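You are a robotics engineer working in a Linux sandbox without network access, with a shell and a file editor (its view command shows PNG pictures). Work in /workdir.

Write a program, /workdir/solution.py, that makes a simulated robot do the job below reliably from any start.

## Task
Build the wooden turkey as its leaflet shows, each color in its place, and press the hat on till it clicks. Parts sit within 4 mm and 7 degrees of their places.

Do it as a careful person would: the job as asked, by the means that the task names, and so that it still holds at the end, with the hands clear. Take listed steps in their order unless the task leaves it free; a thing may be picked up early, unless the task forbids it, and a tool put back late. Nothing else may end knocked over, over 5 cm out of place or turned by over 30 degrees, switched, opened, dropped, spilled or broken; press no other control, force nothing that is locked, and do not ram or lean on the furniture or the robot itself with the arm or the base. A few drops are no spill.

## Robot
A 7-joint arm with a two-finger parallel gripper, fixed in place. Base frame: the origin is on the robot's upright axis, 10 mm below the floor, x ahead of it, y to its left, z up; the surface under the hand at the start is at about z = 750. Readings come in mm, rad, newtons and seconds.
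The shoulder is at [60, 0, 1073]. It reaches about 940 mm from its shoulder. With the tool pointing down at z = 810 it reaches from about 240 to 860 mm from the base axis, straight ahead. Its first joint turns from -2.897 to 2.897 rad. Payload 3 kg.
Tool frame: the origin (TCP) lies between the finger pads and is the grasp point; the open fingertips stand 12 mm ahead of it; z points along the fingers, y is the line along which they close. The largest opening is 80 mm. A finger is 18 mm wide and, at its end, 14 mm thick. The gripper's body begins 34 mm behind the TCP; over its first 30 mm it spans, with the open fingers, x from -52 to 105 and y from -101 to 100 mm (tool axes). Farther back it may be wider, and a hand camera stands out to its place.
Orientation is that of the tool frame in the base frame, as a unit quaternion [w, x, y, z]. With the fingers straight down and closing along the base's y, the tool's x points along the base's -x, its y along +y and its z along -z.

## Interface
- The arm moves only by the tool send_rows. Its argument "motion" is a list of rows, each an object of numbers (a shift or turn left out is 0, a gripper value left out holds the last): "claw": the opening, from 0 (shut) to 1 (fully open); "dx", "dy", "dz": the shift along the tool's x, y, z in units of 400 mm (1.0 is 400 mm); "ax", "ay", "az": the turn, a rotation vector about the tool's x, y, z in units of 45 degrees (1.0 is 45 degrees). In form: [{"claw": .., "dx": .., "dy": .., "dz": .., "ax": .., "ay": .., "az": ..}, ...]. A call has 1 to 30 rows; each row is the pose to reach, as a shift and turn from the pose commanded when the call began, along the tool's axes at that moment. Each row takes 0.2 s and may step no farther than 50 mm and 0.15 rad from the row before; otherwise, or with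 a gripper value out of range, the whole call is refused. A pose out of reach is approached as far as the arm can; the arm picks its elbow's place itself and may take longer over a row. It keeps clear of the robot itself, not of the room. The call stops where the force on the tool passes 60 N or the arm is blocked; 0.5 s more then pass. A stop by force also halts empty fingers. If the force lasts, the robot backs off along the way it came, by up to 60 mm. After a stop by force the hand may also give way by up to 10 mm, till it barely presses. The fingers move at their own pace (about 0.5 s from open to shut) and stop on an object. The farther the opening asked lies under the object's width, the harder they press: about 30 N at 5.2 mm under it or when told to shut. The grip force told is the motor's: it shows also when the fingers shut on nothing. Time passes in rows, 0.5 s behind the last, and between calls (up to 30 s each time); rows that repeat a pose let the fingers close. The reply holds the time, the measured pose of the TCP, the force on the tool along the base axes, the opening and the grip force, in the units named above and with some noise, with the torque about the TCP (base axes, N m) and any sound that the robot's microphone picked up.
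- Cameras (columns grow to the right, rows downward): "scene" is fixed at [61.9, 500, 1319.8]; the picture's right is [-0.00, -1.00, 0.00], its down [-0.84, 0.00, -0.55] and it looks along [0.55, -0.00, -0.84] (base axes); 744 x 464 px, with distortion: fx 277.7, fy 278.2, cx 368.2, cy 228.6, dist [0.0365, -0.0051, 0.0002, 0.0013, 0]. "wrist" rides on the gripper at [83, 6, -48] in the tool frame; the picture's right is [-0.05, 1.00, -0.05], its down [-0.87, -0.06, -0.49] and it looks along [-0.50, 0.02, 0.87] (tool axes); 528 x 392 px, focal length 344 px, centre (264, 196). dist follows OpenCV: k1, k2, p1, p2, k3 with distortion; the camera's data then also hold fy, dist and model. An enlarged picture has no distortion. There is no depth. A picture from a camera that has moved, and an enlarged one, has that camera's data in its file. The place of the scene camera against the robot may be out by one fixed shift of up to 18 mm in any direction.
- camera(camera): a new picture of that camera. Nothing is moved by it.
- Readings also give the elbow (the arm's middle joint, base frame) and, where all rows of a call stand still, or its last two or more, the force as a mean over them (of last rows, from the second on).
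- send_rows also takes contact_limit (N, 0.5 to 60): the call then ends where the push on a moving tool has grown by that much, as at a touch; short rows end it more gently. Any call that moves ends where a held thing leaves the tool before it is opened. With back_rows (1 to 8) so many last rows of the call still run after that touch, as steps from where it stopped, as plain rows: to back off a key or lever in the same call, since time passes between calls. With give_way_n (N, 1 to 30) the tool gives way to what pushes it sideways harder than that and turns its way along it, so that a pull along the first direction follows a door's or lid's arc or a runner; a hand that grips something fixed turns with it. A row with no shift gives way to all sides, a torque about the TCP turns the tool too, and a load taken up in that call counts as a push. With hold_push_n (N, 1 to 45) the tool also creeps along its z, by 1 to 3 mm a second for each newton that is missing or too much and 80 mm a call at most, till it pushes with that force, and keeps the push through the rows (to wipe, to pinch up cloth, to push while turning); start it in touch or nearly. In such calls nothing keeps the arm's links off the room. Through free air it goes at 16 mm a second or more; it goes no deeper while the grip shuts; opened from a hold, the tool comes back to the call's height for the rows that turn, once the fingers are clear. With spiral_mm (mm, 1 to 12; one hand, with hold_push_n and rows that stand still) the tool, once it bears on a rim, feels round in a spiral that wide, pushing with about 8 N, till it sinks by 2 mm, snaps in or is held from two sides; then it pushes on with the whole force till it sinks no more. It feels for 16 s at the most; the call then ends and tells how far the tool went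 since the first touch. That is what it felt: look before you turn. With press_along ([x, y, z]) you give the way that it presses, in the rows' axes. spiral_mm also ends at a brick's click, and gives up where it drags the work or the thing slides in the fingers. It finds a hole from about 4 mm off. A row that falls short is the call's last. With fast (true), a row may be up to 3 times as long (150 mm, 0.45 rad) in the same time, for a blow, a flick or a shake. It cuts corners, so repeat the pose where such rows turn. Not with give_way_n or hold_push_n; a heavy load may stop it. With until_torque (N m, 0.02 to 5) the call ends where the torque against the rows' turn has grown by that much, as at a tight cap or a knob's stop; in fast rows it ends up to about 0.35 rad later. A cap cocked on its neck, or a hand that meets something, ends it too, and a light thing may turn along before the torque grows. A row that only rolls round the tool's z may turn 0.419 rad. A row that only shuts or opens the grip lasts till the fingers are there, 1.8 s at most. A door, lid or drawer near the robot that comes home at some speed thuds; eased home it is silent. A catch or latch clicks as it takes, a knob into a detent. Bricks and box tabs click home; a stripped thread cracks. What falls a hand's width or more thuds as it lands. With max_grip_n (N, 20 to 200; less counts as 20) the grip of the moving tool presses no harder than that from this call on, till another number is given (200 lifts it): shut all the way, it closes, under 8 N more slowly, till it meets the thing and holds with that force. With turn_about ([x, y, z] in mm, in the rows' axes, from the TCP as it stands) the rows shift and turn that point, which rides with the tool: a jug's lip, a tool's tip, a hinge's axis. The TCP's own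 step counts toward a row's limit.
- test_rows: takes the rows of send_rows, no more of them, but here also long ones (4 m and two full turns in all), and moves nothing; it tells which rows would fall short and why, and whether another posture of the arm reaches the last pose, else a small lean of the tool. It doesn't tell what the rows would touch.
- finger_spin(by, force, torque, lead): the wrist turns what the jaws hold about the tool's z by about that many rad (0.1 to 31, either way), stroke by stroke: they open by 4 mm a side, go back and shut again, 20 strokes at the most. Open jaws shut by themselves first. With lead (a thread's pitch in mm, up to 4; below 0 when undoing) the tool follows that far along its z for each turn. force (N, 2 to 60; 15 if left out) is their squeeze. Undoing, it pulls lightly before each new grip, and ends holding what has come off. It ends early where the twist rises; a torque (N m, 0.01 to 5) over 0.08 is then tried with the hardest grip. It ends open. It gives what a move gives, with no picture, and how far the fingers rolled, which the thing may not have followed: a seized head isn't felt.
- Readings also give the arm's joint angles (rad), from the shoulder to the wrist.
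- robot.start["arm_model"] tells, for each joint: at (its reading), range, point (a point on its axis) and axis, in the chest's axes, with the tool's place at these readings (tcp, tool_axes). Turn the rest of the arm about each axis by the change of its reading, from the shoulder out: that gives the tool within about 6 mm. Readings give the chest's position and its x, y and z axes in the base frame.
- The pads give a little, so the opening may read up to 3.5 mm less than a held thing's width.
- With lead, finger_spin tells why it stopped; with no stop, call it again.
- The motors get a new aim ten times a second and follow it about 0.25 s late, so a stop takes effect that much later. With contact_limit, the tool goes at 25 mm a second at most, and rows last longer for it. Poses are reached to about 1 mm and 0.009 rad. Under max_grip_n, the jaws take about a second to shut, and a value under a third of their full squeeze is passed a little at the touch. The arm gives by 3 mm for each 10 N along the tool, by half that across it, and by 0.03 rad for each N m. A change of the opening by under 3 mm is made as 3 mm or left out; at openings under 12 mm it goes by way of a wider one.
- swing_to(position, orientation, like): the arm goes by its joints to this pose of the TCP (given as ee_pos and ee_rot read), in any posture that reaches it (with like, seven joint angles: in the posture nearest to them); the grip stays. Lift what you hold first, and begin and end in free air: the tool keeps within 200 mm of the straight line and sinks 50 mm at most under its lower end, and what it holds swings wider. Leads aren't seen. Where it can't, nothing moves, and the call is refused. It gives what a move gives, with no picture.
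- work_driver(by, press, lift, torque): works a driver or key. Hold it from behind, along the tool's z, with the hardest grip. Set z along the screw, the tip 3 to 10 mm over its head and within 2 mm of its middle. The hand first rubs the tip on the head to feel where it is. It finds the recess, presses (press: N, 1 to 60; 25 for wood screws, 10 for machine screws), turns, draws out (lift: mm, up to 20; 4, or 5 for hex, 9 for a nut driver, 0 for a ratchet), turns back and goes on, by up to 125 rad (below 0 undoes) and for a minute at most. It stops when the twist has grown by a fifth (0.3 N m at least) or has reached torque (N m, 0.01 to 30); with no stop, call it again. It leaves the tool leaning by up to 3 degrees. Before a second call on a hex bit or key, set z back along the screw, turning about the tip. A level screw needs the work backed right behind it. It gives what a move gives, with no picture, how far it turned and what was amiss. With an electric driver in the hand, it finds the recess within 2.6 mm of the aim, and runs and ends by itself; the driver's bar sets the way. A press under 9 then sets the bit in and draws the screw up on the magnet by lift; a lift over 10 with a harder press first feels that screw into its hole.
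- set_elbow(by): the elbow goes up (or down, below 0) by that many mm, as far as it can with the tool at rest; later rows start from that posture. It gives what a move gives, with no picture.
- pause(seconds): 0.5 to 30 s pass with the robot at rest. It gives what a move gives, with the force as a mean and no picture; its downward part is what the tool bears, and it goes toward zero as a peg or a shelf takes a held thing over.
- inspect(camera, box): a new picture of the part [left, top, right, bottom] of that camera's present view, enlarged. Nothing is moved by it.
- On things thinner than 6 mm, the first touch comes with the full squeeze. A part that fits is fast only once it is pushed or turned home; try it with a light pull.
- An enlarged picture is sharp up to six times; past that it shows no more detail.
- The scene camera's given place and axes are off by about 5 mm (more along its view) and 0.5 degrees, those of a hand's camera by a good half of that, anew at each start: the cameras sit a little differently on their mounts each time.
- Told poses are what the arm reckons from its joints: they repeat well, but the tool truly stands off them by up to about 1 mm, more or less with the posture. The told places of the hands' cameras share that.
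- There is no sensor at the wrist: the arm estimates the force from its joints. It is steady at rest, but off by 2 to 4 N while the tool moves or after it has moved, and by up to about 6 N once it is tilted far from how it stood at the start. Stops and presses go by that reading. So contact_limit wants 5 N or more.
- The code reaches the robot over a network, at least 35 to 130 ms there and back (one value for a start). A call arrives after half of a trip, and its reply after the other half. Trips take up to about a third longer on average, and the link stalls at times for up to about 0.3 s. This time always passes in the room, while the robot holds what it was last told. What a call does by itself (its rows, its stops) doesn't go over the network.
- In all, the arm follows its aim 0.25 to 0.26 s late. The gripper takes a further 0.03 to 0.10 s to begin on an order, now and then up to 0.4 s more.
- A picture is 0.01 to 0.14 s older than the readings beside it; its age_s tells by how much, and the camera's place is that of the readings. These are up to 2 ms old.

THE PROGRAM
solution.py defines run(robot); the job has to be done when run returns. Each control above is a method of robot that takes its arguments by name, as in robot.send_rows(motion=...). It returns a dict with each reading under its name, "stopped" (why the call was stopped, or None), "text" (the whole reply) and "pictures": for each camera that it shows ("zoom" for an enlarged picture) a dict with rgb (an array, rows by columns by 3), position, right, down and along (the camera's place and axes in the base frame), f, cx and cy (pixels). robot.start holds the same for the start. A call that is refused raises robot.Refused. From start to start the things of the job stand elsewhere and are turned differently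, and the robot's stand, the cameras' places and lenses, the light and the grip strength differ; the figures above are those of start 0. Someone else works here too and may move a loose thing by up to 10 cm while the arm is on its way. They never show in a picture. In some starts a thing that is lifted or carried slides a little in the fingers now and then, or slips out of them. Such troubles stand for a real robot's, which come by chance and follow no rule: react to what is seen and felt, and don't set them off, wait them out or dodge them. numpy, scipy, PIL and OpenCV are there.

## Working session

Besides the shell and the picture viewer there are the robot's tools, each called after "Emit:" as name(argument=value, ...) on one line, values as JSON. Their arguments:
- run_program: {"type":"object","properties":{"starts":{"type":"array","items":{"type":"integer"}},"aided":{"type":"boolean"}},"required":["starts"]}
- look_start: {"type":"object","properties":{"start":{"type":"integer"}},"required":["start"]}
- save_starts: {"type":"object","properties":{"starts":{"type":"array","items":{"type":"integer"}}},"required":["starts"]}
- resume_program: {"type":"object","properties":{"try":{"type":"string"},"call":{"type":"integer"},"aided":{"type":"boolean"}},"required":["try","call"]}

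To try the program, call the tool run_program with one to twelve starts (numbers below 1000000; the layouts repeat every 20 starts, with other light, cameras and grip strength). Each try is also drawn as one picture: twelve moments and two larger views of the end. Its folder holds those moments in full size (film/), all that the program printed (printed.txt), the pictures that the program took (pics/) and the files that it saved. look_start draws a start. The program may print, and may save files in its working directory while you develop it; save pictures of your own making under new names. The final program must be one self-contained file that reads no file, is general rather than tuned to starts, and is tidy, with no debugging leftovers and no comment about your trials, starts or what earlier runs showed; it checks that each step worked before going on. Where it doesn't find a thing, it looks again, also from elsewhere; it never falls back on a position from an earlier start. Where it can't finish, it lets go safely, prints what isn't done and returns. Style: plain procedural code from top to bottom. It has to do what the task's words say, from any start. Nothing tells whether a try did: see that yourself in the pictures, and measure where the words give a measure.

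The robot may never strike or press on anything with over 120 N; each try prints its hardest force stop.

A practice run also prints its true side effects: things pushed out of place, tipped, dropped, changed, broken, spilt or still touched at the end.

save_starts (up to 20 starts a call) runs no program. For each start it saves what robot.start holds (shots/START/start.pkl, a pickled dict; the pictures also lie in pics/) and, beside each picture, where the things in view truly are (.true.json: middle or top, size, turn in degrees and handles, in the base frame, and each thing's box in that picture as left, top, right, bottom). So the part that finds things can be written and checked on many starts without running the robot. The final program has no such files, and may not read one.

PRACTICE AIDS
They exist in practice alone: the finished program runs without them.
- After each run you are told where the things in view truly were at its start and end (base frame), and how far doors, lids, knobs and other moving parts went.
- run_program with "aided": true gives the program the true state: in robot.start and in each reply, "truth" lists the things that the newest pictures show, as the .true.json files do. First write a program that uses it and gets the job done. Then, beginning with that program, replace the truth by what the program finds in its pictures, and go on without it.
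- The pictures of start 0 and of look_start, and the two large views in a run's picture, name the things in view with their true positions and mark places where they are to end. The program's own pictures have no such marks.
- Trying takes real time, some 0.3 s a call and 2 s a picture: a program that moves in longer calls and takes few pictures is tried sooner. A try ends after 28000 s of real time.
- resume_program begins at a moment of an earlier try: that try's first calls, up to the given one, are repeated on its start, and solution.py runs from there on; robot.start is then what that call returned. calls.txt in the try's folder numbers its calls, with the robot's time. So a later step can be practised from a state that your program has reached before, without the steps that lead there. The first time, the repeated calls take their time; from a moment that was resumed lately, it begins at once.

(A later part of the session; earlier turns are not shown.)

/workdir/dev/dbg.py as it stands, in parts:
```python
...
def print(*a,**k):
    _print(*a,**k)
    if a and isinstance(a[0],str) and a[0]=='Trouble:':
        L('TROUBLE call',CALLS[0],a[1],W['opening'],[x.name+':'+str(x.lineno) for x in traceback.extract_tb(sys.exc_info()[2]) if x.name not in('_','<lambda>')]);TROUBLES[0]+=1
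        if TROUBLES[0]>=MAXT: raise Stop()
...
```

View /workdir/view/s.png

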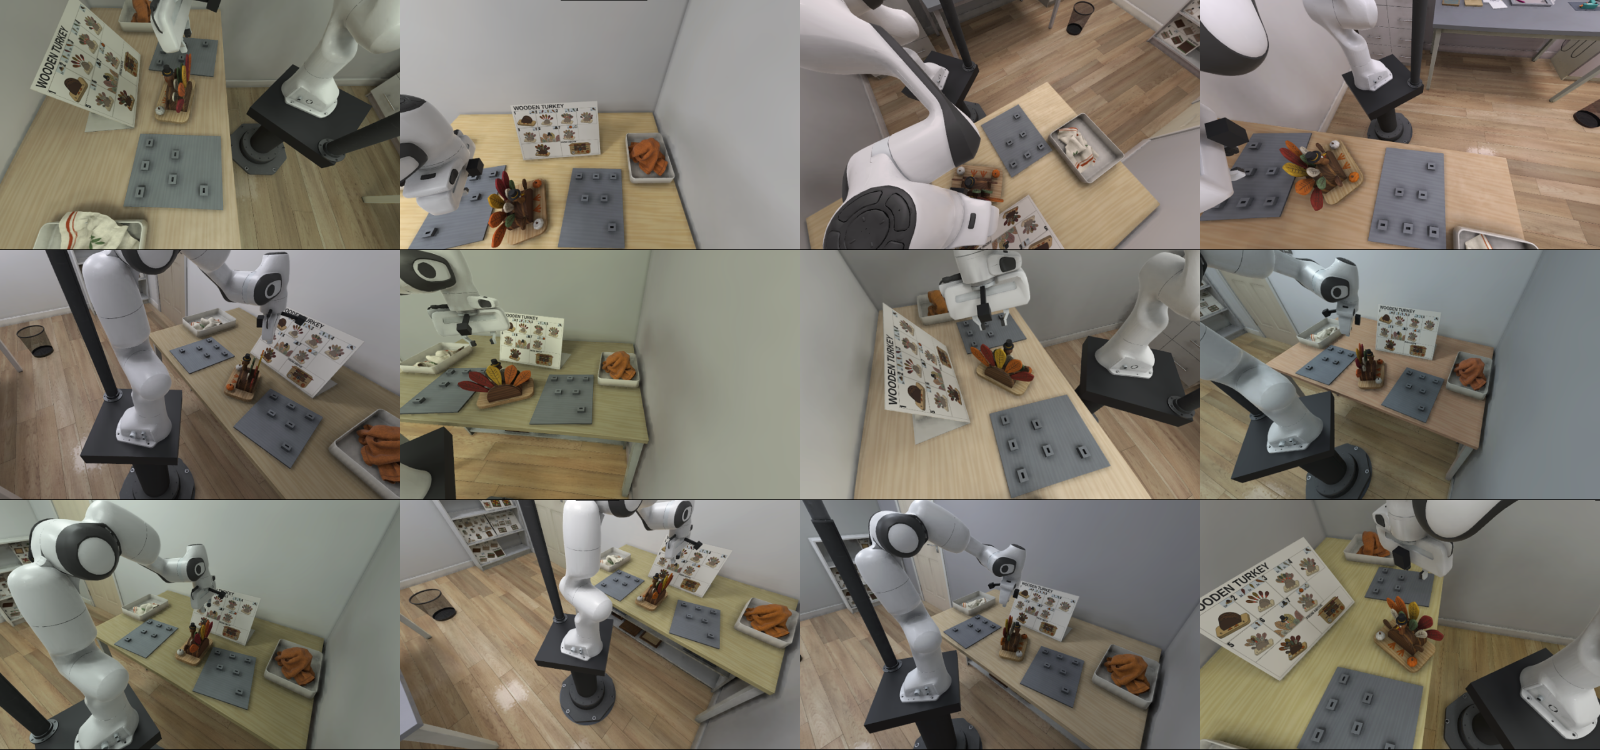

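```bash
cd /workdir && cmp solution.py bak/solution_ctx10_b.py && echo identical && python3 -c "import ast;ast.parse(open('solution.py').read());print('parses')" && wc -l solution.py && grep -nE "open\(|pickle|truth|imwrite|np\.save|np\.load" solution.py; grep -nE "^(import|from) " solution.py
```

```text
identical
parses
2156 solution.py
7:import contextlib
8:import itertools
10:import cv2
11:import numpy as np
12:from scipy.spatial import ConvexHull, cKDTree
13:from scipy.spatial.transform import Rotation
```

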